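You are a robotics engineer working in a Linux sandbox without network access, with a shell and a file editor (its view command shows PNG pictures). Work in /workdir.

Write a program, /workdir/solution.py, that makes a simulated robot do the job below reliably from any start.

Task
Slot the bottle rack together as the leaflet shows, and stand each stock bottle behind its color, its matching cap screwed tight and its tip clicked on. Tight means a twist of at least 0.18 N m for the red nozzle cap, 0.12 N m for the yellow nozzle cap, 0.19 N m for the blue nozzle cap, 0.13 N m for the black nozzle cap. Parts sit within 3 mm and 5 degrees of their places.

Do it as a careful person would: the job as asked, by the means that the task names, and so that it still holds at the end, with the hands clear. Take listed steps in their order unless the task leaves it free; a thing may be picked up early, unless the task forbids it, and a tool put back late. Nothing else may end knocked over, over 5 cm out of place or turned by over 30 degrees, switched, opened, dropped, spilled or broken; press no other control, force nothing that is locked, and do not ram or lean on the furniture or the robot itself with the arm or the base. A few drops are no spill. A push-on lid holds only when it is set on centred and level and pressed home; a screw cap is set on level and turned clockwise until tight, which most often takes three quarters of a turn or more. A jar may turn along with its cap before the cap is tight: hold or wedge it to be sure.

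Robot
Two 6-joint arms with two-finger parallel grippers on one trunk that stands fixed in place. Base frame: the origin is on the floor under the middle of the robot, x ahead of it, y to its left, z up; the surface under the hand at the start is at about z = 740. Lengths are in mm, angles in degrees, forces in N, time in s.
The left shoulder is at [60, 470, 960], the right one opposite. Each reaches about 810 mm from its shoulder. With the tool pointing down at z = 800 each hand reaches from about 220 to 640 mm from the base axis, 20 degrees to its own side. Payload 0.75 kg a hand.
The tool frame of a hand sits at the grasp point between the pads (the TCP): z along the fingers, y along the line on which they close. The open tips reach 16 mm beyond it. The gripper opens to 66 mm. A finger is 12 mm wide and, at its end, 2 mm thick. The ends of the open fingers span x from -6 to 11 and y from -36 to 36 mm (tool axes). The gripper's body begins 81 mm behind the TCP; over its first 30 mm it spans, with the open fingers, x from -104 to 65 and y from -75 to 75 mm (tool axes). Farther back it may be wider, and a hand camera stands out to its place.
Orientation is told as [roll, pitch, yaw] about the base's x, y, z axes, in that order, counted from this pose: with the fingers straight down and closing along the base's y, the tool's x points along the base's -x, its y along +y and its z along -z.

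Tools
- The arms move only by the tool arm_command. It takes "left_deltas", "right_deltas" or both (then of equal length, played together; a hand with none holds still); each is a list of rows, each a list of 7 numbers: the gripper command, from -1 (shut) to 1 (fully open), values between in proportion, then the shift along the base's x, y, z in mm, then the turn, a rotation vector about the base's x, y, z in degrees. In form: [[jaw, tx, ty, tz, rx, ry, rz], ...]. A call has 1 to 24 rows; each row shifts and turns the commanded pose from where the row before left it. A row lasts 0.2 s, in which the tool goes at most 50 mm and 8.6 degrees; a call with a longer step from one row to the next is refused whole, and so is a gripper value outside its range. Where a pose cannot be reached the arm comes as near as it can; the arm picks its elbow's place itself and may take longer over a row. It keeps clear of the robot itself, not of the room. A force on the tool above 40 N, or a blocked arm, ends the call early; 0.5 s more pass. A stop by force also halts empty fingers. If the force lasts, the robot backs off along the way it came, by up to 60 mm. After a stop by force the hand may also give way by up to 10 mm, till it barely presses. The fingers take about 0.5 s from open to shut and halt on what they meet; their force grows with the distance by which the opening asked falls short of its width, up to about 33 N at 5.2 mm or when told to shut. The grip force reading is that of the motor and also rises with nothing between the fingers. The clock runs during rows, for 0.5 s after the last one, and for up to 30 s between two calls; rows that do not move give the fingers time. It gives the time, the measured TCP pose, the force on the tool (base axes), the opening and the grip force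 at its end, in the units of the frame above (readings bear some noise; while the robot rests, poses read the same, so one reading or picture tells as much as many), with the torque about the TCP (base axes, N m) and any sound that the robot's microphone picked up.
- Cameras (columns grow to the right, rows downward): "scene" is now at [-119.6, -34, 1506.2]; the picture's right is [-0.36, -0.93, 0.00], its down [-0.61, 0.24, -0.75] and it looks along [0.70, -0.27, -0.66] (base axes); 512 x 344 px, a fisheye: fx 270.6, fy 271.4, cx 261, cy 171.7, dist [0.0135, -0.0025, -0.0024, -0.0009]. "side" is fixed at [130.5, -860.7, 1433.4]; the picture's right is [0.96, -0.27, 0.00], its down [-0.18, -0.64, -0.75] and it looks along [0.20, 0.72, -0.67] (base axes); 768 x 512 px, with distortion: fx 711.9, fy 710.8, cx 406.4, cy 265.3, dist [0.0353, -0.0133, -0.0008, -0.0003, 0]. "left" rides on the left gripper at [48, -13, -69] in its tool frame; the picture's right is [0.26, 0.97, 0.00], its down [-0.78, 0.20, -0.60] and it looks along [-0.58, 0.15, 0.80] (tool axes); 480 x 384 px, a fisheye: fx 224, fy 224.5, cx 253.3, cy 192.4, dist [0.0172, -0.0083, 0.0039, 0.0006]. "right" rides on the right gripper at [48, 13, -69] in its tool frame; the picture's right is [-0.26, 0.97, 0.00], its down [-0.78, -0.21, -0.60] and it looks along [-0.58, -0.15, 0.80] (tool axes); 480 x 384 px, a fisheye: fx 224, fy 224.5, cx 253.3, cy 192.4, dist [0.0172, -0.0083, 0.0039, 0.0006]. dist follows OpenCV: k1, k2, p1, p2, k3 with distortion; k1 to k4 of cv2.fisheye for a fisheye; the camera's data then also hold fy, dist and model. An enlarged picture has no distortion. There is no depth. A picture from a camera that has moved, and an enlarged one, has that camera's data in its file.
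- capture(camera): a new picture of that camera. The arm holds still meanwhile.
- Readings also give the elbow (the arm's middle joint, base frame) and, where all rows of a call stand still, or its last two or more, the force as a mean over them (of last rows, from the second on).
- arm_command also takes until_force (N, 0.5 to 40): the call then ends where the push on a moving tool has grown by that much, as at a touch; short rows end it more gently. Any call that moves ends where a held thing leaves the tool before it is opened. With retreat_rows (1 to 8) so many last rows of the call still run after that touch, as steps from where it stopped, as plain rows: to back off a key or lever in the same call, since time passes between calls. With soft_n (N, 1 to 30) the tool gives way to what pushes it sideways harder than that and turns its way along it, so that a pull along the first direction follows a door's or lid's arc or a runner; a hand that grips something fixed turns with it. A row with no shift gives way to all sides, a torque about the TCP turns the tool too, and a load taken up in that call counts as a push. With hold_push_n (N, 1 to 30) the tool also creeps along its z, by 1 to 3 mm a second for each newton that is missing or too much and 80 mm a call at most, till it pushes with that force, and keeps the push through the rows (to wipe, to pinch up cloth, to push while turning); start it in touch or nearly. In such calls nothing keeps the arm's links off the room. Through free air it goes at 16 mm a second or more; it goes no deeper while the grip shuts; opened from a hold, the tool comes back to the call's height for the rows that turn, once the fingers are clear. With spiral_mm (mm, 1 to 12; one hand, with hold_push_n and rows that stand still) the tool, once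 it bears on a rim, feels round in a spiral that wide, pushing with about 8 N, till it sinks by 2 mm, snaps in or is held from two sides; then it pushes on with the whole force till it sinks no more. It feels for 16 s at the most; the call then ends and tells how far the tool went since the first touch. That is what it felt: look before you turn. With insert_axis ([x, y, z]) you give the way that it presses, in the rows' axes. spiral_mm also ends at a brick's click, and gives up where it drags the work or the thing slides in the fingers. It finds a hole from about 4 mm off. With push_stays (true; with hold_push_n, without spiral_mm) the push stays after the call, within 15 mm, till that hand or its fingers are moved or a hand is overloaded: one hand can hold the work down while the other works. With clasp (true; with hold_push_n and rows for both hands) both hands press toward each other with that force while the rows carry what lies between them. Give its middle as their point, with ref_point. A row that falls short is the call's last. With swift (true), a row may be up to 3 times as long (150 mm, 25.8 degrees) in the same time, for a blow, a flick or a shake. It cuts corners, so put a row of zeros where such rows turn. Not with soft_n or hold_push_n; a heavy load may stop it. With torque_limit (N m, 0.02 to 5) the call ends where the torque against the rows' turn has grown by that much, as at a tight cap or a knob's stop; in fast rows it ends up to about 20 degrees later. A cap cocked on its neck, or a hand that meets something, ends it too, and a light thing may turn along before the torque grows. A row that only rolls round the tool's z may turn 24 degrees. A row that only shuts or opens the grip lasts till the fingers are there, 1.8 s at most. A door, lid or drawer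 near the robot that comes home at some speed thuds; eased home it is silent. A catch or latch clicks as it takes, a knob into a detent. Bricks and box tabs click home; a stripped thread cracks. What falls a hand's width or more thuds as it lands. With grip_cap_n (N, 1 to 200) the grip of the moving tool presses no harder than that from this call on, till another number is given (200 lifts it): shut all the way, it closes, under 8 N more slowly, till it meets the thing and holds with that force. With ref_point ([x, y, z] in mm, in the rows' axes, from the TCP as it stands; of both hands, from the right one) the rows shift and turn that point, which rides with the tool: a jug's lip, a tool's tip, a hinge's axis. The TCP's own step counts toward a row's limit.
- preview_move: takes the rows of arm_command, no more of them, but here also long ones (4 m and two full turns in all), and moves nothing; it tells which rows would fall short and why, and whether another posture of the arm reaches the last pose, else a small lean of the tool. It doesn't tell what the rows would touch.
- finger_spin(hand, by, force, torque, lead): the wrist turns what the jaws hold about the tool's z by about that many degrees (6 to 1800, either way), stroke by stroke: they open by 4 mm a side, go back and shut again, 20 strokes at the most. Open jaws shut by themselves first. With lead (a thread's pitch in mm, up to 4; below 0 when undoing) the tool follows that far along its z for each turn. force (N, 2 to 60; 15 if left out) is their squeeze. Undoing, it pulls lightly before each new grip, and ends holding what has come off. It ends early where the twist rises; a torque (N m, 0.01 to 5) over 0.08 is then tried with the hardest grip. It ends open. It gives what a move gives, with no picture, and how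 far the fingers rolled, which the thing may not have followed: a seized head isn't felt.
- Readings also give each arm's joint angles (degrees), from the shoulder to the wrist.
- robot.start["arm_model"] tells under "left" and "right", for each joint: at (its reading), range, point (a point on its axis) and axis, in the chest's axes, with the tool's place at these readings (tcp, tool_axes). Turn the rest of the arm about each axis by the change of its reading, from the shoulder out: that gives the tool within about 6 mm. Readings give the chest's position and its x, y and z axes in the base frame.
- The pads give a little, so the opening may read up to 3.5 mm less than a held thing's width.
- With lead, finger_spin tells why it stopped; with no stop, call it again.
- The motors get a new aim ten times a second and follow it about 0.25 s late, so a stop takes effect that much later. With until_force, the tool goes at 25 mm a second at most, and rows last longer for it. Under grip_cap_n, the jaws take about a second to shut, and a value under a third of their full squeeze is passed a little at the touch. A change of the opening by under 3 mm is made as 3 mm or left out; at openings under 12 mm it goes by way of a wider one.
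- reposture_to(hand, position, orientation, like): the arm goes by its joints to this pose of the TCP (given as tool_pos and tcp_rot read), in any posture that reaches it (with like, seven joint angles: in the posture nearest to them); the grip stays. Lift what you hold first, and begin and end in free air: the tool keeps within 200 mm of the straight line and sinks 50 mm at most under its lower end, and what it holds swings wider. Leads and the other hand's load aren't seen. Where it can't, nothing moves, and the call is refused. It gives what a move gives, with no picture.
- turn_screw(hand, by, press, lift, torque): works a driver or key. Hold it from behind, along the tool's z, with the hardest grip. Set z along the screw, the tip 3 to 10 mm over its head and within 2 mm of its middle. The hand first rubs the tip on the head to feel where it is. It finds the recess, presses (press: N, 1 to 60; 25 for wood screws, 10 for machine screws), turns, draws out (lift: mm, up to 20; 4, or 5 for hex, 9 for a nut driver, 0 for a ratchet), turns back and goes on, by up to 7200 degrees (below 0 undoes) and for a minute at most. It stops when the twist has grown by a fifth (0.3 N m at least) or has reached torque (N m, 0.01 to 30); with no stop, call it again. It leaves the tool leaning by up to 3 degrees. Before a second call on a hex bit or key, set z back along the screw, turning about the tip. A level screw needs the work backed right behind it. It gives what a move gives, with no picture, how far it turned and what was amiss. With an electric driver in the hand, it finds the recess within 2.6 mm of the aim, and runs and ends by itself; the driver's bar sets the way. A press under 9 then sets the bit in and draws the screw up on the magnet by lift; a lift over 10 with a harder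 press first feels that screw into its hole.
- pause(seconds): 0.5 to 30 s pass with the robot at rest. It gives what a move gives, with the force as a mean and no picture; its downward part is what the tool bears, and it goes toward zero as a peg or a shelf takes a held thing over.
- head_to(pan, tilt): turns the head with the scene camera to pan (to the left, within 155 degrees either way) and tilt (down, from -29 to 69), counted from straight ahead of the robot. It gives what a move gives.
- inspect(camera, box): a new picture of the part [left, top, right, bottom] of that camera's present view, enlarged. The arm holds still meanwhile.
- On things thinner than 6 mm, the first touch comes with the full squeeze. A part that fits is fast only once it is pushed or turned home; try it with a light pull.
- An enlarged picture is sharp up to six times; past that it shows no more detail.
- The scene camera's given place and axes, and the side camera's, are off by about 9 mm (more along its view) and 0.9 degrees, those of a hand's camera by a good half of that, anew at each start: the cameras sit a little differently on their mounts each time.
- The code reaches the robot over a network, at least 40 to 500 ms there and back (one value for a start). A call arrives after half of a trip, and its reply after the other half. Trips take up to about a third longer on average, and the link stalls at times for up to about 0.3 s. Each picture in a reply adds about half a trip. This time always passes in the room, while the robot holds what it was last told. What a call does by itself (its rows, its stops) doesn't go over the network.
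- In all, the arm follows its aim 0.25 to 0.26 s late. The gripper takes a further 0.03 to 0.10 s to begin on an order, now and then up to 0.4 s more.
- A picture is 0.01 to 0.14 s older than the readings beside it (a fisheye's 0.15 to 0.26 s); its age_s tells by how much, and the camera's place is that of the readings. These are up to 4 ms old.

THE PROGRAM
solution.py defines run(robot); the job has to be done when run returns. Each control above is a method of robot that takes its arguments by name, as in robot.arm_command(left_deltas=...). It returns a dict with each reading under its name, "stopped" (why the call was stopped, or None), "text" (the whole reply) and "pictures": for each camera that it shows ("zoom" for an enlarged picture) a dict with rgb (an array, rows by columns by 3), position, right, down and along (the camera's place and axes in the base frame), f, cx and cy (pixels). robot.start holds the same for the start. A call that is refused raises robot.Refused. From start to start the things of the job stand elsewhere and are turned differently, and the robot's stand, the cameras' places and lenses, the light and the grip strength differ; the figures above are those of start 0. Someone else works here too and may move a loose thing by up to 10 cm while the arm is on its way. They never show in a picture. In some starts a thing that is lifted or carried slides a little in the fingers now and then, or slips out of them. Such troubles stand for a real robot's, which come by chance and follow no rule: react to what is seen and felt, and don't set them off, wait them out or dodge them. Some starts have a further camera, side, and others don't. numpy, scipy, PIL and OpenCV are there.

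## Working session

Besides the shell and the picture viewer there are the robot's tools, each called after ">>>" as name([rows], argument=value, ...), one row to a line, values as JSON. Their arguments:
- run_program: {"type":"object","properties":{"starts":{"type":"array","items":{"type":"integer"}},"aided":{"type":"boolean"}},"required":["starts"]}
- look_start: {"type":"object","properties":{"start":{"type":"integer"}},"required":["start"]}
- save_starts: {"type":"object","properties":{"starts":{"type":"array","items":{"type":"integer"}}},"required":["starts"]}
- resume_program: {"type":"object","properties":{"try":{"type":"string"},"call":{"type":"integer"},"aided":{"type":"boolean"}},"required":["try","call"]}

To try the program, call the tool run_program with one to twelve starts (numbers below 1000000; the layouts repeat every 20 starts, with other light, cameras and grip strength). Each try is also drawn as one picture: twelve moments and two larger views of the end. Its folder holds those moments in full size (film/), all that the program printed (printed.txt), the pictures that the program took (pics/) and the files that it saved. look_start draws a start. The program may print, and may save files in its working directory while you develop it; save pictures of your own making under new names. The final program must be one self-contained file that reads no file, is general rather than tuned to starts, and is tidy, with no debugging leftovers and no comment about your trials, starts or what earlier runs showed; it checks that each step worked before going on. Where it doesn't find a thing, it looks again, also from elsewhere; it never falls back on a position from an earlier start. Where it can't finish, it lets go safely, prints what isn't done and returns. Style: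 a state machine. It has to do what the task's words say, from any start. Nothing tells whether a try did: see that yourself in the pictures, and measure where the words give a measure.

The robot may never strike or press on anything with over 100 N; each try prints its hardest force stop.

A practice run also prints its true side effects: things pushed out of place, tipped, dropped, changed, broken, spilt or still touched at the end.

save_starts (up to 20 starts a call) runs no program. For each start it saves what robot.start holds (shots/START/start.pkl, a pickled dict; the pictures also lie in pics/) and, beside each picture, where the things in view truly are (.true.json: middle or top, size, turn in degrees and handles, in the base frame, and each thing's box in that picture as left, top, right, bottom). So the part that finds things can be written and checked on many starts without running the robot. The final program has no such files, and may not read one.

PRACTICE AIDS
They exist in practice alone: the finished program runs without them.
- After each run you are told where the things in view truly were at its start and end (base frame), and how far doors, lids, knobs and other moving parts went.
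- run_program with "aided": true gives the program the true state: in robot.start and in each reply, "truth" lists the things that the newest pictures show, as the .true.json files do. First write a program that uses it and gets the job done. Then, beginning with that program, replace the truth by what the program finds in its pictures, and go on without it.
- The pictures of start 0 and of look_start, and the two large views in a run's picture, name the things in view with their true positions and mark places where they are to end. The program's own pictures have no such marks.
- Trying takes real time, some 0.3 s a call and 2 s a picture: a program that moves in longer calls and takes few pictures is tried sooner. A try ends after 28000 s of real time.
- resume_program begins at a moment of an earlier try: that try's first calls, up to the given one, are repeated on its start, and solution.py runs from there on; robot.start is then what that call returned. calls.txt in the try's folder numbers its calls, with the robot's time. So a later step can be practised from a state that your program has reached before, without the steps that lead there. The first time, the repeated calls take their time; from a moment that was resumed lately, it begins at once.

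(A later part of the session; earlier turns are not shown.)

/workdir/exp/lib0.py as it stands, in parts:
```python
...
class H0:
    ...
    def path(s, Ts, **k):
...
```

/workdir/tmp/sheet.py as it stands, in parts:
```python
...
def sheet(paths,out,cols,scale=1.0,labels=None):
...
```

```bash
cd /workdir; grep -v " side " runs/023_start121/log.txt | cut -c1-250 | sed -e 's/look base [^|]*|/look/' | head -90
```

```text
[964 0] STATE EXAMINE click the red tip on 
[968 1416] spot red tip [(0.82, [322.0, -349.0, 748.0], 1)]
[969 1416]   look red tip 1.00/18 [ 0.2 -0.  -0.3 -0.  -0.1  0. ] [11]
[969 1416] STATE TAKE click the red tip on 
[969 1416] plan red tip right 10.3 [  12.   36.  108.   19.   76. -164.] [57. 48. 57. -7. 40. 11.] 40
[971 1423]   look red tip 1.00/32 [ 0.9  0.1  0.5  0.  -0.  -0. ] [19]
[973 1425]   look red tip 1.00/35 [ 0.   0.1  0.3  0.   0.  -0. ] [21]
[980 1432]   shut red tip 11.6 24.4
[982 1435] STATE FIT click the red tip on 
[985 1442]   look red bottle 0.60/50 [ 0.3  0.7  0.8  0.2  0.1 -0.1] | red cap 0.94/94 [ 0.7  0.2  1.   1.2  0.7 -0.1] | HELD 0.97/29 [-0.  -0.1 -2.   0.   0.3 -0. ] [119, 121]
[986 1445]   go 20.0 [ 0.   0.5 22.9 -0.2  0.3  0.2] [4.6, 8.8, 1.0]
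[987 1445]   look red bottle 0.66/50 [-0.  -0.2  0.4 -0.   0.   0.3] | red cap 0.88/101 [ 0.1 -0.1  0.4  0.1 -0.   0.3] | HELD 0.90/30 [ 0.3  0.  -0.4  0.1  0.1 -0. ] [112, 113]
[991 1451]   go 8.0 al0.0 ac0.0 [ 0.8 -0.6 10.3  0.2 -0.3 -0.3] [0.6, -1.5, 5.2]
[992 1453]   go -2.5 [ 2.5 -0.5  6.   0.2 -1.2 -0.3] [2.0, 1.1, 8.8]
[993 1454]    REPLY arm_command {'heard': 'snap'}
[993 1454]    TEXT ['heard: snap']
[993 1454]   press 8 [-0.8 -0.9  0.3 -0.  -0.6 -0.2] [0.9, -0.5, 10.1]
[994 1455]   press 14 [-1.1 -1.   0.3  0.  -0.6 -0.6] [4.6, 5.9, 14.5]
[995 1456]   press 20 [-2.  -0.8  0.   0.  -0.3 -0.6] [-1.1, -3.0, 20.1]
[996 1458]   press 26 [-2.4 -1.  -0.1  0.  -0.2 -0.6] [7.4, 10.4, 26.3]
[997 1459]   press 32 [-3.1 -1.4 -0.6 -0.1 -0.  -0.6] [0.8, 1.6, 28.7]
[1001 1465] STATE CHECK click the red tip on 
[1002 1465]   look red bottle 0.64/45 [-0.  -0.6  0.2  0.2  0.1 -0. ] | red cap 0.96/68 [ 0.2 -0.9 -0.2  0.3 -0.1 -0. ] | red tip 1.00/34 [ 0.2 -1.1  0.5 -1.1  0.4 -0. ] [109, 103]
[1002 1465] check red tip [0.1 0.1 0.7] 1.5
[1002 1465] STATE CHOOSE  
[1002 1465] STATE EXAMINE click the yellow tip on 
[1004 1470] spot yellow tip [(0.77, [318.0, -289.0, 748.0], 1)]
[1005 1470]   look yellow tip 1.00/15 [ 0.1  0.1 -0.3 -0.  -0.1  0. ] [9]
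[1005 1470] STATE TAKE click the yellow tip on 
[1005 1470] plan yellow tip right 7.8 [  27.   31.  111.   14.   64. -161.] [58. 45. 57. -3. 57.  9.] 25
[1007 1477]   look yellow tip 1.00/31 [ 0.4 -0.2  0.2  0.  -0.   0. ] [19]
[1009 1478]   look yellow tip 1.00/33 [ 0.4  0.2  0.5 -0.  -0.  -0. ] [20]
[1013 1483]   shut yellow tip 11.9 23.9
[1015 1486] STATE FIT click the yellow tip on 
[1018 1493]   look yellow bottle 0.63/63 [-1.3 -0.   0.3  0.6  0.6 -0.2] | yellow cap 0.88/88 [-0.2 -0.9  0.4  0.3  0.9 -0.2] | HELD 0.79/24 [-0.9  0.  -1.4  0.   0.5 -0. ] [155, 154]
[1019 1496]   go 20.0 [-1.5 -0.8 12.8  0.   0.9 -0. ] [6.9, 13.0, -0.7]
[1020 1496]   look yellow bottle 0.71/69 [-0.6 -0.4  0.5  0.2  0.7  0.1] | yellow cap 0.83/82 [ 0.7 -0.7  0.7 -1.6 -0.2  0.1] | HELD 0.80/25 [ 0.1  0.  -0.2 -0.   0.2  0. ] [150]
[1027 1504]   go 8.0 al0.0 ac0.0 [ 4.1  0.9 16.8 -0.  -1.3  0. ] [3.1, 5.7, 9.1]
[1028 1505]   go 20.0 [-1.9 -1.7 18.7 -0.1  0.2  0.2] [0.2, 1.5, -4.7]
[1029 1505]   look yellow bottle 0.71/66 [-0.5  0.   0.5 -0.   0.2 -0.1] | yellow cap 0.88/85 [-0.3  0.3  0.   1.6  0.5 -0.1] | HELD 0.77/26 [ 0.1  0.1 -0.3 -0.   0.3 -0. ] [157]
[1036 1513]   go 8.0 al-0.2 ac0.4 [ 2.   0.6 13.   0.4 -0.5 -0.3] [7.9, 12.6, 1.1]
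[1037 1515]   go 20.0 [ 0.6  0.4 20.3 -0.1  0.1  0.2] [0.2, 1.1, -5.1]
[1038 1515]   look yellow bottle 0.65/66 [ 0.5  0.3  0.3 -0.3  0.4 -0. ] | yellow cap 0.80/91 [ 1.2  0.7  0.5  0.3  0.3 -0. ] | HELD 0.73/26 [ 0.2 -0.   0.   0.   0.2 -0. ] [155, 153]
[1045 1523]   go 8.0 al-0.5 ac-0.8 [ 4.5  0.7 17.1  0.4 -1.4 -0.3] [4.2, 6.7, 7.8]
[1046 1525]   go 20.0 [ 0.2 -0.3 19.9  0.1 -0.2 -0.2] [0.0, 1.7, -5.5]
[1047 1525]   look yellow bottle 0.72/64 [ 0.1  0.5  0.2 -0.1  0.3 -0. ] | yellow cap 0.86/90 [ 0.5  0.6  0.4 -0.   0.1 -0. ] | HELD 0.76/25 [ 0.   0.  -0.   0.   0.2 -0. ] [160]
[1054 1532]   go 8.0 al1.4 ac-0.0 [ 5.8  0.1 17.3 -0.  -1.1  0. ] [0.5, -1.3, 5.6]
[1055 1534]   go 20.0 [ 0.7  0.1 18.3 -0.  -0.1  0.1] [4.9, 7.0, -2.5]
[1056 1534]   look yellow bottle 0.72/69 [ 0.  -0.1  0.3 -0.   0.3  0. ] | yellow cap 0.83/90 [ 0.5 -0.1  0.3 -0.2  0.1  0. ] | HELD 0.81/26 [ 0.  -0.   0.   0.   0.2 -0. ] [164]
[1063 1542]   go 8.0 al-1.0 ac1.7 [-1.1  0.7 11.1 -0.1 -0.3 -0.2] [2.8, 2.3, 5.4]
[1063 1542] STATE RECOVER click the yellow tip on the yellow tip does not go into its place
[1065 1545] STATE FIT click the yellow tip on 
[1067 1546]   look yellow bottle 0.54/85 [ 0.3 -0.   0.1 -0.1  0.3 -0. ] | yellow cap 0.84/85 [ 0.8  0.1 -0.4 -0.6  0.9 -0. ] | HELD 0.83/23 [-0.3  0.1  0.4  0.  -0.  -0. ] [147, 140]
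[1068 1550]   go 20.0 [ 0.4  1.1 18.9  0.2  0.  -0.3] [0.4, 0.8, 3.6]
[1069 1550]   look yellow bottle 0.72/68 [-0.2  0.3  0.4  0.   0.4 -0.1] | yellow cap 0.85/89 [ 0.3  0.4  0.9  0.6  0.1 -0.1] | HELD 0.92/26 [ 1.6 -0.3 -0.5  0.1 15.7  0.9] [158, 179]
[1070 1553]   go 20.0 [-1.4 -1.9 17.5 -0.   0.3 -0.3] [6.9, 9.1, -2.3]
[1071 1553]   look yellow bottle 0.69/49 [ 0.2 -0.7 -0.2  0.   0.1  0.2] | yellow cap 0.89/100 [ 0.3 -1.   0.5  0.4  0.   0.2] | HELD 0.75/24 [-0.2 -0.   0.3 -0.   0.   0. ] [124, 130]
[1078 1562]   go 8.0 al0.0 ac0.0 [ 4.5  0.6 17.1  0.1 -1.2  0.2] [-1.0, -2.2, 6.7]
[1079 1564]   go 20.0 [-2.3 -0.3 17.3 -0.3  0.2 -0.1] [5.8, 9.3, -2.3]
[1080 1564]   look yellow bottle 0.77/43 [-0.5 -1.2  0.2  1.  -0.1 -0.1] | yellow cap 0.86/100 [-0.7 -3.   0.4  1.4 -1.3 -0.1] | HELD 0.78/23 [-0.   0.   0.1 -0.  -0.1  0. ] [128]
[1081 1566]   go 20.0 [-0.  -1.  19.5  0.2  0.2 -0.1] [6.4, 9.6, -1.4]
[1082 1566]   look yellow bottle 0.85/46 [ 1.   1.  -0.1 -0.5  0.3  0.1] | yellow cap 0.86/96 [ 1.4  1.9 -0.1 -0.8  1.3  0.1] | HELD 0.78/23 [-0.1 -0.1  0.1 -0.  -0.4  0. ] [121]
[1083 1568]   go 20.0 [-0.6  1.1 21.6 -0.2 -0.2  0.3] [-5.8, -8.4, -0.1]
[1084 1568]   look yellow bottle 0.75/52 [-0.1 -0.2  0.2  0.   0.1 -0.1] | yellow cap 0.88/100 [ 0.1 -0.3  0.1 -0.1  0.4 -0.1] | HELD 0.86/22 [-0.  -0.   0.1 -0.  -0.3  0. ] [125]
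[1087 1572]   go 8.0 al-0.2 ac0.4 [ 4.  -0.1 16.4  0.1 -1.6  0. ] [-2.5, -5.1, 4.0]
[1088 1574]   go 20.0 [ 1.5 -0.6 20.2 -0.1 -0.3  0. ] [1.5, 2.8, -4.2]
[1089 1574]   look yellow bottle 0.69/64 [-0.1 -0.  -0.   0.2  0.2  0. ] | yellow cap 0.89/104 [ 0.2 -0.4 -0.   0.2  0.   0. ] | HELD 0.87/23 [ 0.   0.  -0.1 -0.   0.   0. ] [134, 136]
[1092 1579]   go 8.0 al-0.5 ac-0.8 [ 0.2  0.8 10.5  0.3 -0.3  0.2] [1.1, -0.2, 4.6]
[1093 1580]   go -2.5 [ 3.4  1.1  9.   0.3 -1.2  0.4] [-1.0, -3.7, 9.9]
[1094 1582]   press 8 [ 2.3  0.6  7.4  0.2 -0.9  0.1] [-1.1, -1.7, 10.8]
[1095 1583]   press 14 [ 0.7  0.3  6.9  0.  -0.5  0.3] [1.3, 2.9, 15.8]
[1096 1584]   press 20 [ 0.  -0.3  6.3  0.1 -0.3 -0. ] [1.5, 4.0, 20.8]
[1097 1586]   press 26 [-0.8 -0.6  5.2 -0.1 -0.1  0.2] [1.5, 2.7, 24.9]
[1098 1587]    REPLY arm_command {'heard': 'snap'}
[1098 1587]    TEXT ['heard: snap']
[1098 1587]   press 32 [-6.3 -1.4 -6.1 -0.3  1.7 -0.1] [1.1, 3.3, 24.5]
[1102 1592] STATE CHECK click the yellow tip on 
[1103 1592]   look yellow bottle 0.75/53 [-0.3 -0.1  0.2  0.2  0.2 -0.1] | yellow cap 0.94/67 [-0.1 -0.3  0.1  0.4  0.4 -0.1] | yellow tip 0.94/32 [-0.2 -0.5  0.9  0.3  1.  -0.1] [133]
[1103 1592] check yellow tip [ 0.2 -0.1  0.8] 0.6
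[1103 1592] STATE CHOOSE  
[1103 1592] STATE EXAMINE click the blue tip on 
[1105 1596] spot blue tip [(0.83, [313.0, -229.0, 748.0], 1)]
[1106 1596]   look blue tip 1.00/13 [ 0.1  0.1 -0.1 -0.  -0.   0. ] [8]
[1106 1596] STATE TAKE click the blue tip on 
[1106 1596] plan blue tip right 6.0 [ 46.  29. 110.  -8.  57. 158.] [58. 40. 64.  3. 64. -8.] 15
[1108 1602]   look blue tip 1.00/28 [ 0.1  0.2  0.3  0.  -0.1  0. ] [17]
[1110 1604]   look blue tip 1.00/38 [ 0.2  0.4  0.8  0.1 -0.  -0. ] [23]
[1114 1609]   shut blue tip 11.6 23.3
[1116 1612] STATE FIT click the blue tip on 
[1119 1618]   look blue bottle 0.51/59 [-0.1 -0.4  0.1  0.1  0.2  0. ] | blue cap 0.78/78 [ 0.5 -0.6  0.2 -2.1 -0.   0. ] | HELD 0.89/27 [ 0.3  0.  -0.8 -0.1  1.   0. ] [110, 109]
```

```bash
cd /workdir; grep -v " side " runs/023_start121/log.txt | cut -c1-250 | sed -e 's/look base [^|]*|/look/' -e 's/look [a-z]* bottle [^|]*|/look/' | tail -n +91 | grep -v "STATE" | head -60; cat > tmp/crop.py <<'EOF'
import sys,cv2,numpy as np
sys.path.insert(0,'/workdir/tmp'); from sheet import sheet
x0,y0,x1,y1=map(int,sys.argv[1].split(',')); cols=int(sys.argv[2]); sc=float(sys.argv[3])
sheet([cv2.resize(cv2.imread(f)[y0:y1,x0:x1],None,fx=sc,fy=sc,interpolation=cv2.INTER_CUBIC) for f in sys.argv[4:]],'/tmp/v.png',cols,1,[f.split('/')[-1][:9] for f in sys.argv[4:]])
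EOF
ls runs/023_start121/o11*
```

```text
[1120 1621]   go 20.0 [-1.1 -2.4 16.5  0.1  0.4 -0.3] [-5.8, -10.5, -1.3]
[1121 1621]   look blue cap 0.84/73 [-0.1 -0.6  0.7 -1.4  2.1 -0.1] | HELD 1.00/26 [ 0.1  0.1  0.1 -0.1  1.7  0.2] [113, 121]
[1125 1628]   go 8.0 al0.0 ac0.0 [ 1.4  0.2 11.2 -0.2 -0.4  0. ] [-0.6, 1.4, 6.0]
[1126 1629]   go 20.0 [ 0.3  0.7 17.7 -0.   0.1  0.2] [-0.1, -0.9, -4.0]
[1127 1629]   look blue cap 0.81/77 [0.3 0.7 0.2 3.2 1.6 0. ] | HELD 0.85/27 [ 0.2 -0.  -0.2 -0.1  0.2  0. ] [113, 118]
[1128 1631]   go 20.0 [ 0.8  0.3 18.2 -0.1  0.1 -0.2] [8.0, 12.2, -0.5]
[1129 1631]   look blue cap 0.81/77 [ 0.3 -0.5  0.4 -2.2  0.5 -0. ] | HELD 0.81/27 [ 0.1 -0.1 -0.1 -0.   0.2  0. ] [117, 120]
[1130 1634]   go 20.0 [-0.6 -3.  21.3  0.1 -0.2 -0.3] [-6.5, -11.5, -1.0]
[1131 1634]   look blue cap 0.82/79 [ 0.4 -0.5  0.4 -0.1 -0.1 -0.1] | HELD 0.92/24 [-0.1  0.1  0.4 -0.2  0.6  0.2] [110, 119]
[1138 1643]   go 8.0 al-0.2 ac0.4 [ 2.7  0.4 16.4 -0.3 -1.   0.1] [-0.2, -2.6, 8.0]
[1139 1644]   go 20.0 [ 0.3  1.2 18.8  0.   0.   0.1] [-5.0, -9.1, -1.7]
[1140 1644]   look blue cap 0.84/75 [ 0.3  0.2  0.2 -0.6 -1.8  0.1] | HELD 0.93/27 [ 0.  -0.1  0.1  0.   0.2 -0. ] [123, 124]
[1141 1647]   go 20.0 [ 1.2  2.1 20.7 -0.1  0.1 -0. ] [8.7, 12.8, -0.6]
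[1142 1647]   look blue cap 0.71/83 [-0.1 -0.1  0.   0.9  2.  -0. ] | HELD 0.89/27 [ 0.   0.   0.  -0.   0.3  0. ] [118, 119]
[1144 1651]   go 8.0 al-0.5 ac-0.8 [-0.5  0.  11.4  0.  -0.4  0.3] [1.1, 3.2, 4.1]
[1145 1652]   go 20.0 [-0.1  0.4 22.4  0.3 -0.  -0. ] [-6.4, -11.6, -1.3]
[1146 1652]   look blue cap 0.78/79 [ 0.1 -0.4  0.3 -0.5  0.9  0. ] | HELD 0.93/27 [ 0.  -0.   0.  -0.   0.2  0. ] [117, 112]
[1153 1661]   go 8.0 al1.4 ac-0.0 [ 3.3 -0.8 16.3 -0.  -1.1 -0.2] [1.8, 3.3, 9.7]
[1154 1662]   go 20.0 [-0.8 -0.4 15.9  0.   0.3 -0. ] [-6.2, -10.7, 0.5]
[1155 1662]   look blue cap 0.78/76 [ 0.1 -0.4  0.8  1.3 -0.9  0. ] | HELD 0.96/28 [-0.   0.   0.1 -0.1  0.   0. ] [117, 115]
[1161 1670]   go 8.0 al-1.0 ac1.7 [-1.4  0.1 10.1  0.  -0.2 -0.4] [1.4, 1.4, 4.2]
[1162 1671]   go -2.5 [ 1.8 -0.3  6.5 -0.2 -0.8  0.3] [0.7, 2.4, 8.0]
[1163 1672]   press 8 [-1.5 -0.5  3.2 -0.2 -0.1  0.5] [-0.5, 1.9, 6.6]
[1164 1674]    REPLY arm_command {'heard': 'snap'}
[1164 1674]    TEXT ['heard: snap']
[1164 1674]   press 14 [-2.2 -0.2  0.   0.1  0.   0.6] [4.1, 7.7, 11.8]
[1165 1675]   press 20 [-3.  -0.6 -0.3 -0.   0.2  0.6] [2.5, 4.1, 16.0]
[1166 1676]   press 26 [-3.8 -0.1 -0.3  0.3  0.3  0.7] [4.5, 8.7, 21.5]
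[1167 1678]   press 32 [-5.8 -0.1 -1.2  0.3  0.8  0.7] [-2.1, -2.6, 23.2]
[1172 1683]   look blue cap 0.78/55 [-0.5 -1.8  0.1  0.1 -0.7 -0.1] | blue tip 0.75/24 [-0.6 -1.9 -1.1 -0.4 -0.8 -0.1] [111, 112]
[1172 1683] check blue tip [-0.1  0.1 -1.3] 0.6
[1174 1687] spot black tip [(0.67, [309.0, -169.0, 748.0], 1)]
[1175 1687]   look black tip 1.00/14 [ 0.3  0.3 -0.2  0.  -0.   0. ] [8]
[1175 1687] plan black tip right 0.4 [ 49.  29. 110.   1.  44.   5.] [61. 40. 63.  1. 81. -4.] 0
[1177 1689]   look black tip 1.00/21 [-0.4 -0.3 -0.1 -0.  -0.  -0. ] [13]
[1179 1691]   look black tip 1.00/34 [ 0.2 -0.2  0.1 -0.1  0.1 -0. ] [20]
[1181 1694]   shut black tip 11.6 24.2
[1185 1700]   look black cap 0.84/51 [ 0.3 -0.9 -0.  -2.3  2.2 -0. ] | HELD 0.90/30 [ 0.8 -0.3 -0.2  0.1  1.  -0. ] [128, 127]
[1186 1704]   go 20.0 [ 0.4 -1.4 17.3  0.1  0.3  0.1] [-6.7, -11.3, -0.8]
[1187 1704]   look black cap 0.90/50 [-0.1  0.2  2.  -0.2  0.3  0.1] | HELD 1.00/27 [ 0.3  0.  -0.3 -0.   0.6  0. ] [120]
[1194 1712]   go 8.0 al0.0 ac0.0 [-0.3 -0.1  8.9  0.   0.3  0.1] [1.9, 3.9, 4.5]
[1195 1713]    REPLY arm_command {'heard': 'snap'}
[1195 1713]    TEXT ['heard: snap']
[1195 1713]   go -2.5 [ 0.1 -0.2  1.9 -0.1 -0.3  0.1] [1.5, 3.0, 6.2]
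[1196 1714]   press 8 [-1.3 -0.4  0.7 -0.1 -0.   0.1] [1.8, 2.2, 9.3]
[1197 1716]   press 14 [-1.7 -0.1  0.6  0.   0.1  0.1] [-1.5, -0.8, 12.9]
[1198 1717]   press 20 [-0.9 -0.2 -0.2  0.  -0.2  0. ] [2.1, 5.0, 21.2]
[1199 1718]   press 26 [-1.8 -0.6 -1.4  0.   0.1  0.1] [2.1, 3.3, 21.2]
[1200 1719]   press 32 [-2.6 -0.8 -6.6  0.   0.6  0.1] [2.5, 5.5, 24.9]
[1205 1725]   look black cap 0.80/49 [-0.9  0.3 -1.  -1.5 -0.3  0. ] | black tip 0.72/25 [-1.4  0.9 -3.  -1.9  0.6  0. ] [111]
[1205 1725] check black tip [ 0.1 -0.4 -2. ] 1.0
[1207 1732] END
runs/023_start121/o1103.jpg
runs/023_start121/o1106.jpg
runs/023_start121/o1108.jpg
runs/023_start121/o1110.jpg
runs/023_start121/o1119.jpg
runs/023_start121/o1121.jpg
runs/023_start121/o1127.jpg
runs/023_start121/o1129.jpg
runs/023_start121/o1131.jpg
runs/023_start121/o1140.jpg
runs/023_start121/o1142.jpg
runs/023_start121/o1146.jpg
runs/023_start121/o1155.jpg
runs/023_start121/o1172.jpg
runs/023_start121/o1175.jpg
runs/023_start121/o1177.jpg
runs/023_start121/o1179.jpg
runs/023_start121/o1185.jpg
runs/023_start121/o1187.jpg
```

```bash
cd /workdir; ls; ls src exp tmp runs; wc -l src/*; cat build.py
```

```text
build.py
exp
pics
runs
shots
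solution.py
src
start0
tmp
exp:
dev.py
e1.py
e10.py
e2.py
e3.py
e4.py
e5.py
e6.py
e7.py
e8.py
e9.py
lib0.py
lib1.py
x1.py
x2.py
x3.py

runs:
002_start6
003_start6
004_start6
005_start6
006_start26
006_start6
007_start6
008_start6
009_start0
009_start13
009_start3
010_start0
010_start13
010_start3
011_start14
011_start4
011_start8
011_start9
012_start9
013_start13
013_start15
013_start9
014_start0
014_start13
014_start14
014_start15
014_start9
015_start11
015_start13
015_start20
016_start100
016_start102
016_start103
016_start105
016_start108
016_start110
016_start112
016_start114
016_start117
016_start119
017_start112
017_start121
017_start126
017_start129
017_start133
017_start135
018_start121
019_start121
020_start121
021_start121
022_start121
023_start121

src:
a_geom.py
b_shapes.py
c_vision.py
d_arm.py
e_world.py
f_scene.py
g_plan.py
h_skills.py
i_job.py

tmp:
a.txt
b.txt
b1.py
b2.py
b3.py
b4.py
c1.py
c2.py
cases.pkl
crop.py
draw.py
dv.py
env.py
h1.py
h2.py
h3.py
id.py
id2.py
j1.py
j2.py
j3.py
k1.pkl
k1.py
k2.py
k3.py
l1.py
m1.py
m_a.txt
m_b.txt
mock.py
o1.py
off.py
p1.py
plot.py
q1.py
q2.py
s1.png
s2.png
s_100.png
s_105.png
sheet.py
st.py
sub.py
t1.py
t2.py
t3.py
t4.py
t5.py
t6.py
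t7.py
truth.py
   154 src/a_geom.py
   242 src/b_shapes.py
   422 src/c_vision.py
   266 src/d_arm.py
   265 src/e_world.py
   129 src/f_scene.py
   210 src/g_plan.py
   257 src/h_skills.py
   245 src/i_job.py
  2190 total
#!/usr/bin/env python3
"""build.py final | dev [stop-expression] [state.pkl] [experiment.py]"""
import sys,glob,base64,zlib,re
src=''.join(open(f).read() for f in sorted(glob.glob('/workdir/src/[a-y]_*.py')))
if sys.argv[1]=='final':
    out=''.join(l for l in src.splitlines(True) if not l.rstrip().endswith('# dev'))
else:
    out=src+open('/workdir/exp/dev.py').read()
    if len(sys.argv)>2 and sys.argv[2]: out+="DEV['stop']=lambda job,state: %s\n"%sys.argv[2]
    if len(sys.argv)>3 and sys.argv[3]: out+="DEV['resume']=%r\n"%base64.b64encode(zlib.compress(open(sys.argv[3],'rb').read())).decode()
    if len(sys.argv)>4: out+=open(sys.argv[4]).read()
compile(out,'solution.py','exec'); open('/workdir/solution.py','w').write(out); print(len(out.splitlines()),'lines')
```

```bash
cd /workdir; cat src/a_geom.py src/b_shapes.py
```

```text
import collections
import enum
import functools
import itertools
import math
import numpy as np
import cv2
from scipy.linalg import block_diag
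from scipy.ndimage import median_filter
from scipy.spatial import ConvexHull
from scipy.spatial.transform import Rotation

DOWN = np.diag([-1.0, 1.0, -1.0])
UP = np.array([0.0, 0.0, 1.0])


def vec(*values):
    return np.array(values, float)


def unit(v):
    return np.asarray(v, float) / np.linalg.norm(v)


def turn(rotvec_deg):
    return cv2.Rodrigues(np.radians(np.asarray(rotvec_deg, float)))[0]


def rotvec(R):
    return Rotation.from_matrix(R).as_rotvec(degrees=True)


def rot_z(deg):
    c, s = math.cos(math.radians(deg)), math.sin(math.radians(deg))
    return np.array([[c, -s, 0], [s, c, 0], [0, 0, 1.0]])


def rot_y(deg):
    c, s = math.cos(math.radians(deg)), math.sin(math.radians(deg))
    return np.array([[c, 0, s], [0, 1.0, 0], [-s, 0, c]])


def rot_x(deg):
    c, s = math.cos(math.radians(deg)), math.sin(math.radians(deg))
    return np.array([[1.0, 0, 0], [0, c, -s], [0, s, c]])


def pose(p=(0, 0, 0), R=None):
    T = np.eye(4)
    T[:3, 3] = p
    if R is not None:
        T[:3, :3] = R
    return T


def inv(T):
    return pose(-T[:3, :3].T @ T[:3, 3], T[:3, :3].T)


def apply(T, points):
    return np.asarray(points, float) @ T[:3, :3].T + T[:3, 3]


def shifted(T, d):
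    return pose(T[:3, 3] + d, T[:3, :3])


def wrap(deg):
    return (deg + 180.0) % 360.0 - 180.0


def heading(v):
    return math.degrees(math.atan2(v[1], v[0]))


def angle_between(a, b):
    return math.degrees(math.acos(np.clip(unit(a) @ unit(b), -1, 1)))


def tool_rotation(yaw, lean=0.0):
    """Fingers down, leaning by `lean` toward the heading `yaw`; the camera trails that heading."""
    return rot_z(yaw) @ rot_y(-lean) @ DOWN


class Chain:
    """Kinematics of one arm: waist, shoulder, elbow and a spherical wrist."""

    def __init__(self, model, chest):
        used = [0, 1, 3, 4, 5, 6]
        point, axis = np.array(model["point"]), np.array(model["axis"])
        self.limits = np.array(model["range"])[used]
        self.shoulder = point[1] + chest
        self.side = math.copysign(1.0, axis[0][2])
        upper = point[3] - point[1]
        self.upper = np.linalg.norm(upper)
        self.fore = np.linalg.norm(point[5] - point[3])
        self.hand = np.linalg.norm(np.array(model["tcp"]) - point[5])
        ahead = rot_z(self.side * model["at"][0])[:, 0]
        self.crook = math.degrees(math.atan2(upper @ ahead, upper[2])) - model["at"][1]

    def frames(self, q):
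        """Elbow, wrist and tool pose at the joint angles q."""
        waist = rot_z(self.side * q[0])
        elbow = self.shoulder + waist @ rot_y(q[1] + self.crook)[:, 2] * self.upper
        fore = waist @ rot_y(q[1] + q[2])
        wrist = elbow + fore[:, 2] * self.fore
        R = fore @ rot_z(self.side * q[3]) @ rot_y(q[4]) @ rot_z(self.side * q[5])
        return elbow, wrist, pose(wrist + R[:, 2] * self.hand, R)

    def forward(self, q):
        return self.frames(q)[2]

    def solve(self, T, near=None):
        """Joint angles (elbow up, wrist bent forward) for the tool pose T, or None."""
        d = T[:3, 3] - T[:3, 2] * self.hand - self.shoulder
        r, span = math.hypot(d[0], d[1]), np.linalg.norm(d)
        bend = (span ** 2 - self.upper ** 2 - self.fore ** 2) / (2 * self.upper * self.fore)
        if abs(bend) >= 1:
            return None
        bend = math.acos(bend)
        lift = math.atan2(r, d[2]) - math.atan2(self.fore * math.sin(bend), self.upper + self.fore * math.cos(bend))
        q = np.zeros(6)
        q[0] = self.side * heading(d)
        q[1] = math.degrees(lift) - self.crook
        q[2] = math.degrees(bend) + self.crook
        W = (rot_z(self.side * q[0]) @ rot_y(q[1] + q[2])).T @ T[:3, :3]
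        q[3] = self.side * math.degrees(math.atan2(W[1, 2], W[0, 2]))
        q[4] = math.degrees(math.acos(np.clip(W[2, 2], -1, 1)))
        q[5] = self.side * math.degrees(math.atan2(W[2, 1], -W[2, 0]))
        if near is not None:
            q[5] = near[5] + wrap(q[5] - near[5])
        return q

    def jacobian(self, q):
        """Tool shift (mm) and turn (degrees) for one degree of each joint."""
        T = self.forward(q)
        J = np.zeros((6, 6))
        for j in range(6):
            U = self.forward(q + 0.01 * np.eye(6)[j])
            J[:, j] = np.r_[U[:3, 3] - T[:3, 3], rotvec(U[:3, :3] @ T[:3, :3].T)] / 0.01
        return J


def read_pose(reply, hand):
    roll, pitch, yaw = reply[hand + "_tcp_rot"]
    return pose(reply[hand + "_tool_pos"], rot_z(yaw) @ rot_y(pitch) @ rot_x(roll) @ DOWN)


def read_joints(reply, hand):
    return np.array(reply[hand + "_joint angles"], float)[[0, 1, 3, 4, 5, 6]]


def pose_angles(T):
    return Rotation.from_matrix(T[:3, :3] @ DOWN).as_euler("xyz", degrees=True)


# ---------------------------------------------------------------- solid models

PINE, WALNUT, RED, YELLOW, BLUE, BLACK, WHITE, TABLE, OPEN, SHEEN, BORE = range(11)
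COLORS = {"red": RED, "yellow": YELLOW, "blue": BLUE, "black": BLACK}


class Faceted:
    """A union of convex pieces, with the straight edges that a camera can follow. `blocks` are boxes
    that enclose it; `labels` are (left, right, bottom, top, material) on its face toward -y."""

    def __init__(self, material, pieces, edges, blocks=(), labels=(), step=2.0):
        self.material, self.blocks, self.labels = material, np.array(blocks, float), labels
        width = max(len(piece) for piece in pieces)
        self.planes = np.array([list(piece) + [piece[0]] * (width - len(piece)) for piece in pieces], np.float32)
        points, tangents = [], []
        for a, b in edges:
            a, b = vec(*a), vec(*b)
            n = max(1, int(np.linalg.norm(b - a) / step))
            points += [a + (b - a) * (i + 0.5) / n for i in range(n)]
            tangents += [(b - a) / n] * n
        self.points, self.tangents = np.array(points), np.array(tangents)
        corners = np.array(edges, float).reshape(-1, 3)
        self.middle = (corners.min(0) + corners.max(0)) / 2
        self.radius = np.linalg.norm(corners - self.middle, axis=1).max() + 2

    def outline(self, eye):
        return self.points, self.tangents

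    def cast(self, eye, rays):
        """Distance to the first hit, and its material and normal."""
        normals = self.planes[..., :3]
        slope = (rays.astype(np.float32) @ normals.reshape(-1, 3).T).reshape(len(rays), *normals.shape[:2])
        slope[np.abs(slope) < 1e-7] = 1e-7
        t = (self.planes[..., 3] - normals @ eye).astype(np.float32) / slope
        entries = np.where(slope < 0, t, -np.inf)
        enter = entries.max(2)
        leave = np.where(slope > 0, t, np.inf).min(2)
        enter = np.where((enter < leave) & (enter > 0), enter, np.inf)
        rows, piece = np.arange(len(rays)), enter.argmin(1)
        depth, normal = enter[rows, piece], normals[piece, entries[rows, piece].argmax(1)]
        material = np.full(len(rays), self.material)
        x, _, z = (eye + rays * np.minimum(depth, 1e4)[:, None]).T
        for left, right, bottom, top, paint in self.labels:
            material[(normal[:, 1] < -0.9) & (left < x) & (x < right) & (bottom < z) & (z < top)] = paint
        return depth, material, normal

    def gap(self, points):
        """How far the points lie outside."""
        return box_gap(np.maximum(self.blocks[:, :1] - points, points - self.blocks[:, 1:]))


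def box_gap(excess):
    return (np.linalg.norm(np.maximum(excess, 0), axis=-1) + np.minimum(excess.max(-1), 0)).min(0)


def box_planes(low, high):
    return [(*(-np.eye(3)[k]), -low[k]) for k in range(3)] + [(*np.eye(3)[k], high[k]) for k in range(3)]


def notched_plate(half, y, z, top=(), bottom=(), bevel=0.25):
    """Pieces and edges of a plate along x; each notch is (middle, width, depth)."""
    notches = sorted([(*n, True) for n in top] + [(*n, False) for n in bottom])
    pieces, start = [], -half
    for middle, width, depth, on_top in notches:
        pieces.append(box_planes((start, y[0], z[0]), (middle - width / 2, y[1], z[1])))
        low, high = (z[0], z[1] - depth) if on_top else (z[0] + depth, z[1])
        pieces.append(box_planes((middle - width / 2 - 1, y[0], low), (middle + width / 2 + 1, y[1], high)))
        start = middle + width / 2
    pieces.append(box_planes((start, y[0], z[0]), (half, y[1], z[1])))
    end, z0, z1 = half - bevel, z[0] + bevel, z[1] - bevel
    ring = [(-end, z0)]
    for middle, width, depth in sorted(bottom):
        w = width / 2 + bevel
        ring += [(middle - w, z0), (middle - w, z0 + depth), (middle + w, z0 + depth), (middle + w, z0)]
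    ring += [(end, z0), (end, z1)]
    for middle, width, depth in sorted(top, reverse=True):
        w = width / 2 + bevel
        ring += [(middle + w, z1), (middle + w, z1 - depth), (middle - w, z1 - depth), (middle - w, z1)]
    ring.append((-end, z1))
    faces = (y[0] + bevel, y[1] - bevel)
    edges = [((a[0], face, a[1]), (b[0], face, b[1])) for a, b in zip(ring, ring[1:] + ring[:1]) for face in faces]
    edges += [((x, faces[0], h), (x, faces[1], h)) for x, h in ring]
    return pieces, edges


class Turned:
    """A body of revolution about z. Each profile row is radius, height, the material up to
    the next row, and whether the circle there shows as an edge. `drums` (radius, top) enclose it."""

    def __init__(self, material, profile, drums, step=1.0):
        self.material, self.drums, self.step = material, np.array(drums, float), step
        table = np.array(profile, float)
        self.r0, self.z0, self.r1, self.z1 = table[:-1, 0], table[:-1, 1], table[1:, 0], table[1:, 1]
        self.materials = table[:-1, 2].astype(int)
        self.middle = vec(0, 0, (table[:, 1].min() + table[:, 1].max()) / 2)
        self.radius = np.hypot(table[:, 0], table[:, 1] - self.middle[2]).max() + 2
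        points, tangents, faces, drawn = [], [], [], []
        for k, (r, z, _, shows) in enumerate(profile[1:-1], 1):
            a = np.arange(0, 2 * math.pi, step / r)
            outward = np.c_[np.cos(a), np.sin(a), np.zeros(len(a))]
            points.append(r * outward + z * UP)
            tangents.append(np.cross(UP, outward) * step)
            faces.append([(self.z1[j] - self.z0[j]) * outward - (self.r1[j] - self.r0[j]) * UP for j in (k - 1, k)])
            drawn += [bool(shows)] * len(a)
        self.points, self.tangents, self.faces, self.drawn = np.vstack(points), np.vstack(tangents), np.hstack(faces), np.array(drawn)

    def outline(self, eye):
        use = self.drawn | ((self.faces * (eye - self.points)).sum(-1).prod(0) < 0)
        points, tangents = [self.points[use]], [self.tangents[use]]
        bearing, distance = math.atan2(eye[1], eye[0]), math.hypot(eye[0], eye[1]) + 1e-9
        for r0, z0, r1, z1 in zip(self.r0, self.z0, self.r1, self.z1):
            if z1 - z0 < 0.5:
                continue
            grazing = (r0 + (r1 - r0) * (eye[2] - z0) / (z1 - z0)) / distance
            if abs(grazing) < 1:
                n = max(1, int(math.hypot(r1 - r0, z1 - z0) / self.step))
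                for a in (bearing - math.acos(grazing), bearing + math.acos(grazing)):
                    low, high = vec(r0 * math.cos(a), r0 * math.sin(a), z0), vec(r1 * math.cos(a), r1 * math.sin(a), z1)
                    points.append(low + np.outer((np.arange(n) + 0.5) / n, high - low))
                    tangents.append(np.tile((high - low) / n, (n, 1)))
        return np.vstack(points), np.vstack(tangents)

    def cast(self, eye, rays):
        dr, dz = self.r1 - self.r0, self.z1 - self.z0
        dz = np.where(np.abs(dz) < 0.01, 0.01, dz)
        k = dr / dz
        base, rate = self.r0 + k * (eye[2] - self.z0), rays[:, 2:] * k
        a = (rays[:, :2] ** 2).sum(1)[:, None] - rate ** 2
        b = (rays[:, :2] @ eye[:2])[:, None] - rate * base
        square = b * b - a * (eye[:2] @ eye[:2] - base ** 2)
        root = np.sqrt(np.maximum(square, 0))
        t = np.stack([-b - root, -b + root]) / np.where(np.abs(a) < 1e-12, 1e-12, a)
        share = (eye[2] + t * rays[:, 2:] - self.z0) / dz
        t = np.where((square > 0) & (share >= 0) & (share <= 1) & (t > 0), t, np.inf).min(0)
        part = t.argmin(1)
        t = t[np.arange(len(rays)), part]
        outward = eye[:2] + rays[:, :2] * np.where(np.isfinite(t), t, 0)[:, None]
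        outward /= np.linalg.norm(outward, axis=1, keepdims=True) + 1e-9
        normal = np.c_[outward * dz[part, None], -dr[part]] / np.hypot(dr, dz)[part, None]
        return t, self.materials[part], normal

    def gap(self, points):
        height = np.maximum(points[:, 2] - self.drums[:, 1:], -points[:, 2])
        return box_gap(np.dstack([np.hypot(points[:, 0], points[:, 1]) - self.drums[:, :1], height]))


def hull_planes(points):
    return [(*row[:3], -row[3]) for row in np.unique(ConvexHull(points).equations.round(5), axis=0)]


@functools.lru_cache(maxsize=64)
def fingers_shape(opening, margin=0.0):
    """Both fingers in the tool's frame, fattened outward by `margin`."""
    pieces, edges = [], []
    for side in (-1, 1):
        def section(back):
            inner = opening / 2 - 0.2 + 0.09 * back
            outer = inner + 1.15 + 0.303 * back
            near, far = 8.93 + 0.216 * back, -1.0 - 0.343 * back
            return [(x, side * y, FINGER_END - back) for x, y in ((near, inner), (far, inner), (far, outer), (near, outer))]

        end = section(0)
        knuckle = [(x, side * (opening / 2 + y), z) for y in (4.5, 27)
                   for x, z in ((18, -27), (30, -41), (33.5, -48), (30, -56), (24, -80), (-24, -80), (-24, -45))]
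        for corners in (end + section(66), knuckle):
            pieces.append([(*p[:3], p[3] + (margin if p[1] * side > -0.9 else 0)) for p in hull_planes(corners)])
        edges += [(end[0], end[1]), (end[3], section(30)[3]), (end[1], section(52)[1])]
    shape = Faceted(BLACK, pieces, edges, step=1.0)
    shape.middle, shape.radius = vec(0, 0, -30), 200.0
    return shape


@functools.lru_cache(maxsize=64)
def hand_beads(opening):
    """Balls (x, y, z, radius) that fill the fingers, the gripper's body and the camera, in the tool's frame."""
    beads = []
    for back in (1, 6, 11, 17, 24, 32, 41, 51, 62):
        r = 0.6 + 0.15 * back
        across = np.linspace(-1 - 0.343 * back + r, 8.9 + 0.216 * back - r, 3)
        beads += [(x, side * (opening / 2 + 0.09 * back + r), FINGER_END - back, r) for x in across for side in (-1, 1)]
    knuckles = ((8, -34), (22, -48), (0, -52), (-14, -54), (16, -68), (-14, -70))
    beads += [(x, side * (opening / 2 + 16), z, 12) for x, z in knuckles for side in (-1, 1)]
    beads += [(x, y, -88, 13) for x in (-14, 14) for y in np.linspace(-64, 64, 8)]
    beads += [(x, y, z, 16) for x, z in ((-52, -122), (-74, -118), (-95, -114)) for y in (-10, 10)]
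    beads += [(54, y, -77, 13) for y in (-15, 0, 15)]
    return np.array(beads + [(0, 0, z, 40) for z in (-120, -160, -200)], float)


FINGER_END, FINGER_MIDDLE = 16.0, 4.0
PITCH, SLOT, HALF_SPAN = 57.0, 6.8, 28.5
FLOOR_TOP, GROOVE_FLOOR, RACK_TOP = 12.0, 9.0, 62.0
STATIONS = [PITCH * k for k in range(-2, 3)]
CELLS = {name: PITCH * (k - 1.5) for k, name in enumerate(COLORS)}
DIVIDER_HEIGHT, RAIL_HEIGHT, BOTTLE_HEIGHT, CAP_HEIGHT, TIP_HEIGHT = 53.0, 50.0, 106.0, 33.5, 18.7


def rack_base_shape():
    floor = notched_plate(132, (-48, 48), (0, FLOOR_TOP), top=[(x, SLOT, FLOOR_TOP - GROOVE_FLOOR) for x in STATIONS])
    wall = notched_plate(132, (HALF_SPAN - 3, HALF_SPAN + 3), (FLOOR_TOP, RACK_TOP), top=[(x, SLOT, 25.7) for x in STATIONS])
    blocks = [((-132, -48, 0), (132, 48, FLOOR_TOP)), ((-132, HALF_SPAN - 3, 0), (132, HALF_SPAN + 3, RACK_TOP))]
    return Faceted(PINE, floor[0] + wall[0], floor[1] + wall[1], blocks)


def divider_shape():
    pieces, edges = notched_plate(44, (-3, 3), (0, DIVIDER_HEIGHT), [(-HALF_SPAN, SLOT, 28)], [(HALF_SPAN, SLOT, 28.3)])
    return Faceted(WALNUT, pieces, edges, [((-44, -3, 0), (44, 3, DIVIDER_HEIGHT))], step=1.0)


def rail_shape():
    pieces, edges = notched_plate(132, (-3, 3), (0, RAIL_HEIGHT), bottom=[(x, SLOT, 24.5) for x in STATIONS])
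    labels = [(-114, 114, 26.5, 47.5, WHITE)]
    for name, x in CELLS.items():
        labels += [(x - 25.5, x + 25.5, 28.5, 45.3, COLORS[name]), (x - 14.8, x + 14.8, 6, 20, COLORS[name])]
    for left, right, bottom, top, _ in labels[1:]:
        ring = [(left, -3, bottom), (right, -3, bottom), (right, -3, top), (left, -3, top)]
        edges += zip(ring, ring[1:] + ring[:1])
    return Faceted(PINE, pieces, edges, [((-132, -3, 0), (132, 3, RAIL_HEIGHT))], labels, step=1.5)


def bottle_shape(c):
    return Turned(c, [(0, 0, WHITE, 0), (21.5, 0, WHITE, 0), (23.4, 2, WHITE, 0), (23.4, 14, c, 1), (23.4, 79, WHITE, 1),
                      (23.4, 84, WHITE, 0), (21.8, 87.5, WHITE, 0), (13, 93, WHITE, 0), (13, BOTTLE_HEIGHT, WHITE, 0),
                      (12.2, BOTTLE_HEIGHT, BORE, 1), (12.2, 92, BORE, 0), (0, 92, BORE, 0)], [(23.4, 85), (20.5, 89), (13, BOTTLE_HEIGHT)])


def cap_shape(c):
    return Turned(c, [(0, 0, c, 0), (16.2, 0, c, 1), (16.2, 13, c, 1), (7.2, 13, c, 0), (4.6, 18.5, c, 0), (3, 18.5, c, 0),
                      (3, 27, c, 0), (1.7, CAP_HEIGHT, c, 1), (0, CAP_HEIGHT, c, 0)],
                  [(16.3, 13), (7, 18.5), (3, CAP_HEIGHT)], step=0.6)


def tip_shape(c):
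    return Turned(c, [(0, 0, c, 0), (6.25, 0, c, 1), (6.25, 15, c, 0), (5.6, 17, c, 0), (4.2, TIP_HEIGHT - 0.2, c, 1),
                      (0, TIP_HEIGHT, c, 0)], [(6.25, TIP_HEIGHT)], step=0.5)


BASE, DIVIDER, RAIL = rack_base_shape(), divider_shape(), rail_shape()
BOTTLE = {name: bottle_shape(c) for name, c in COLORS.items()}
CAP = {name: cap_shape(c) for name, c in COLORS.items()}
TIP = {name: tip_shape(c) for name, c in COLORS.items()}
```

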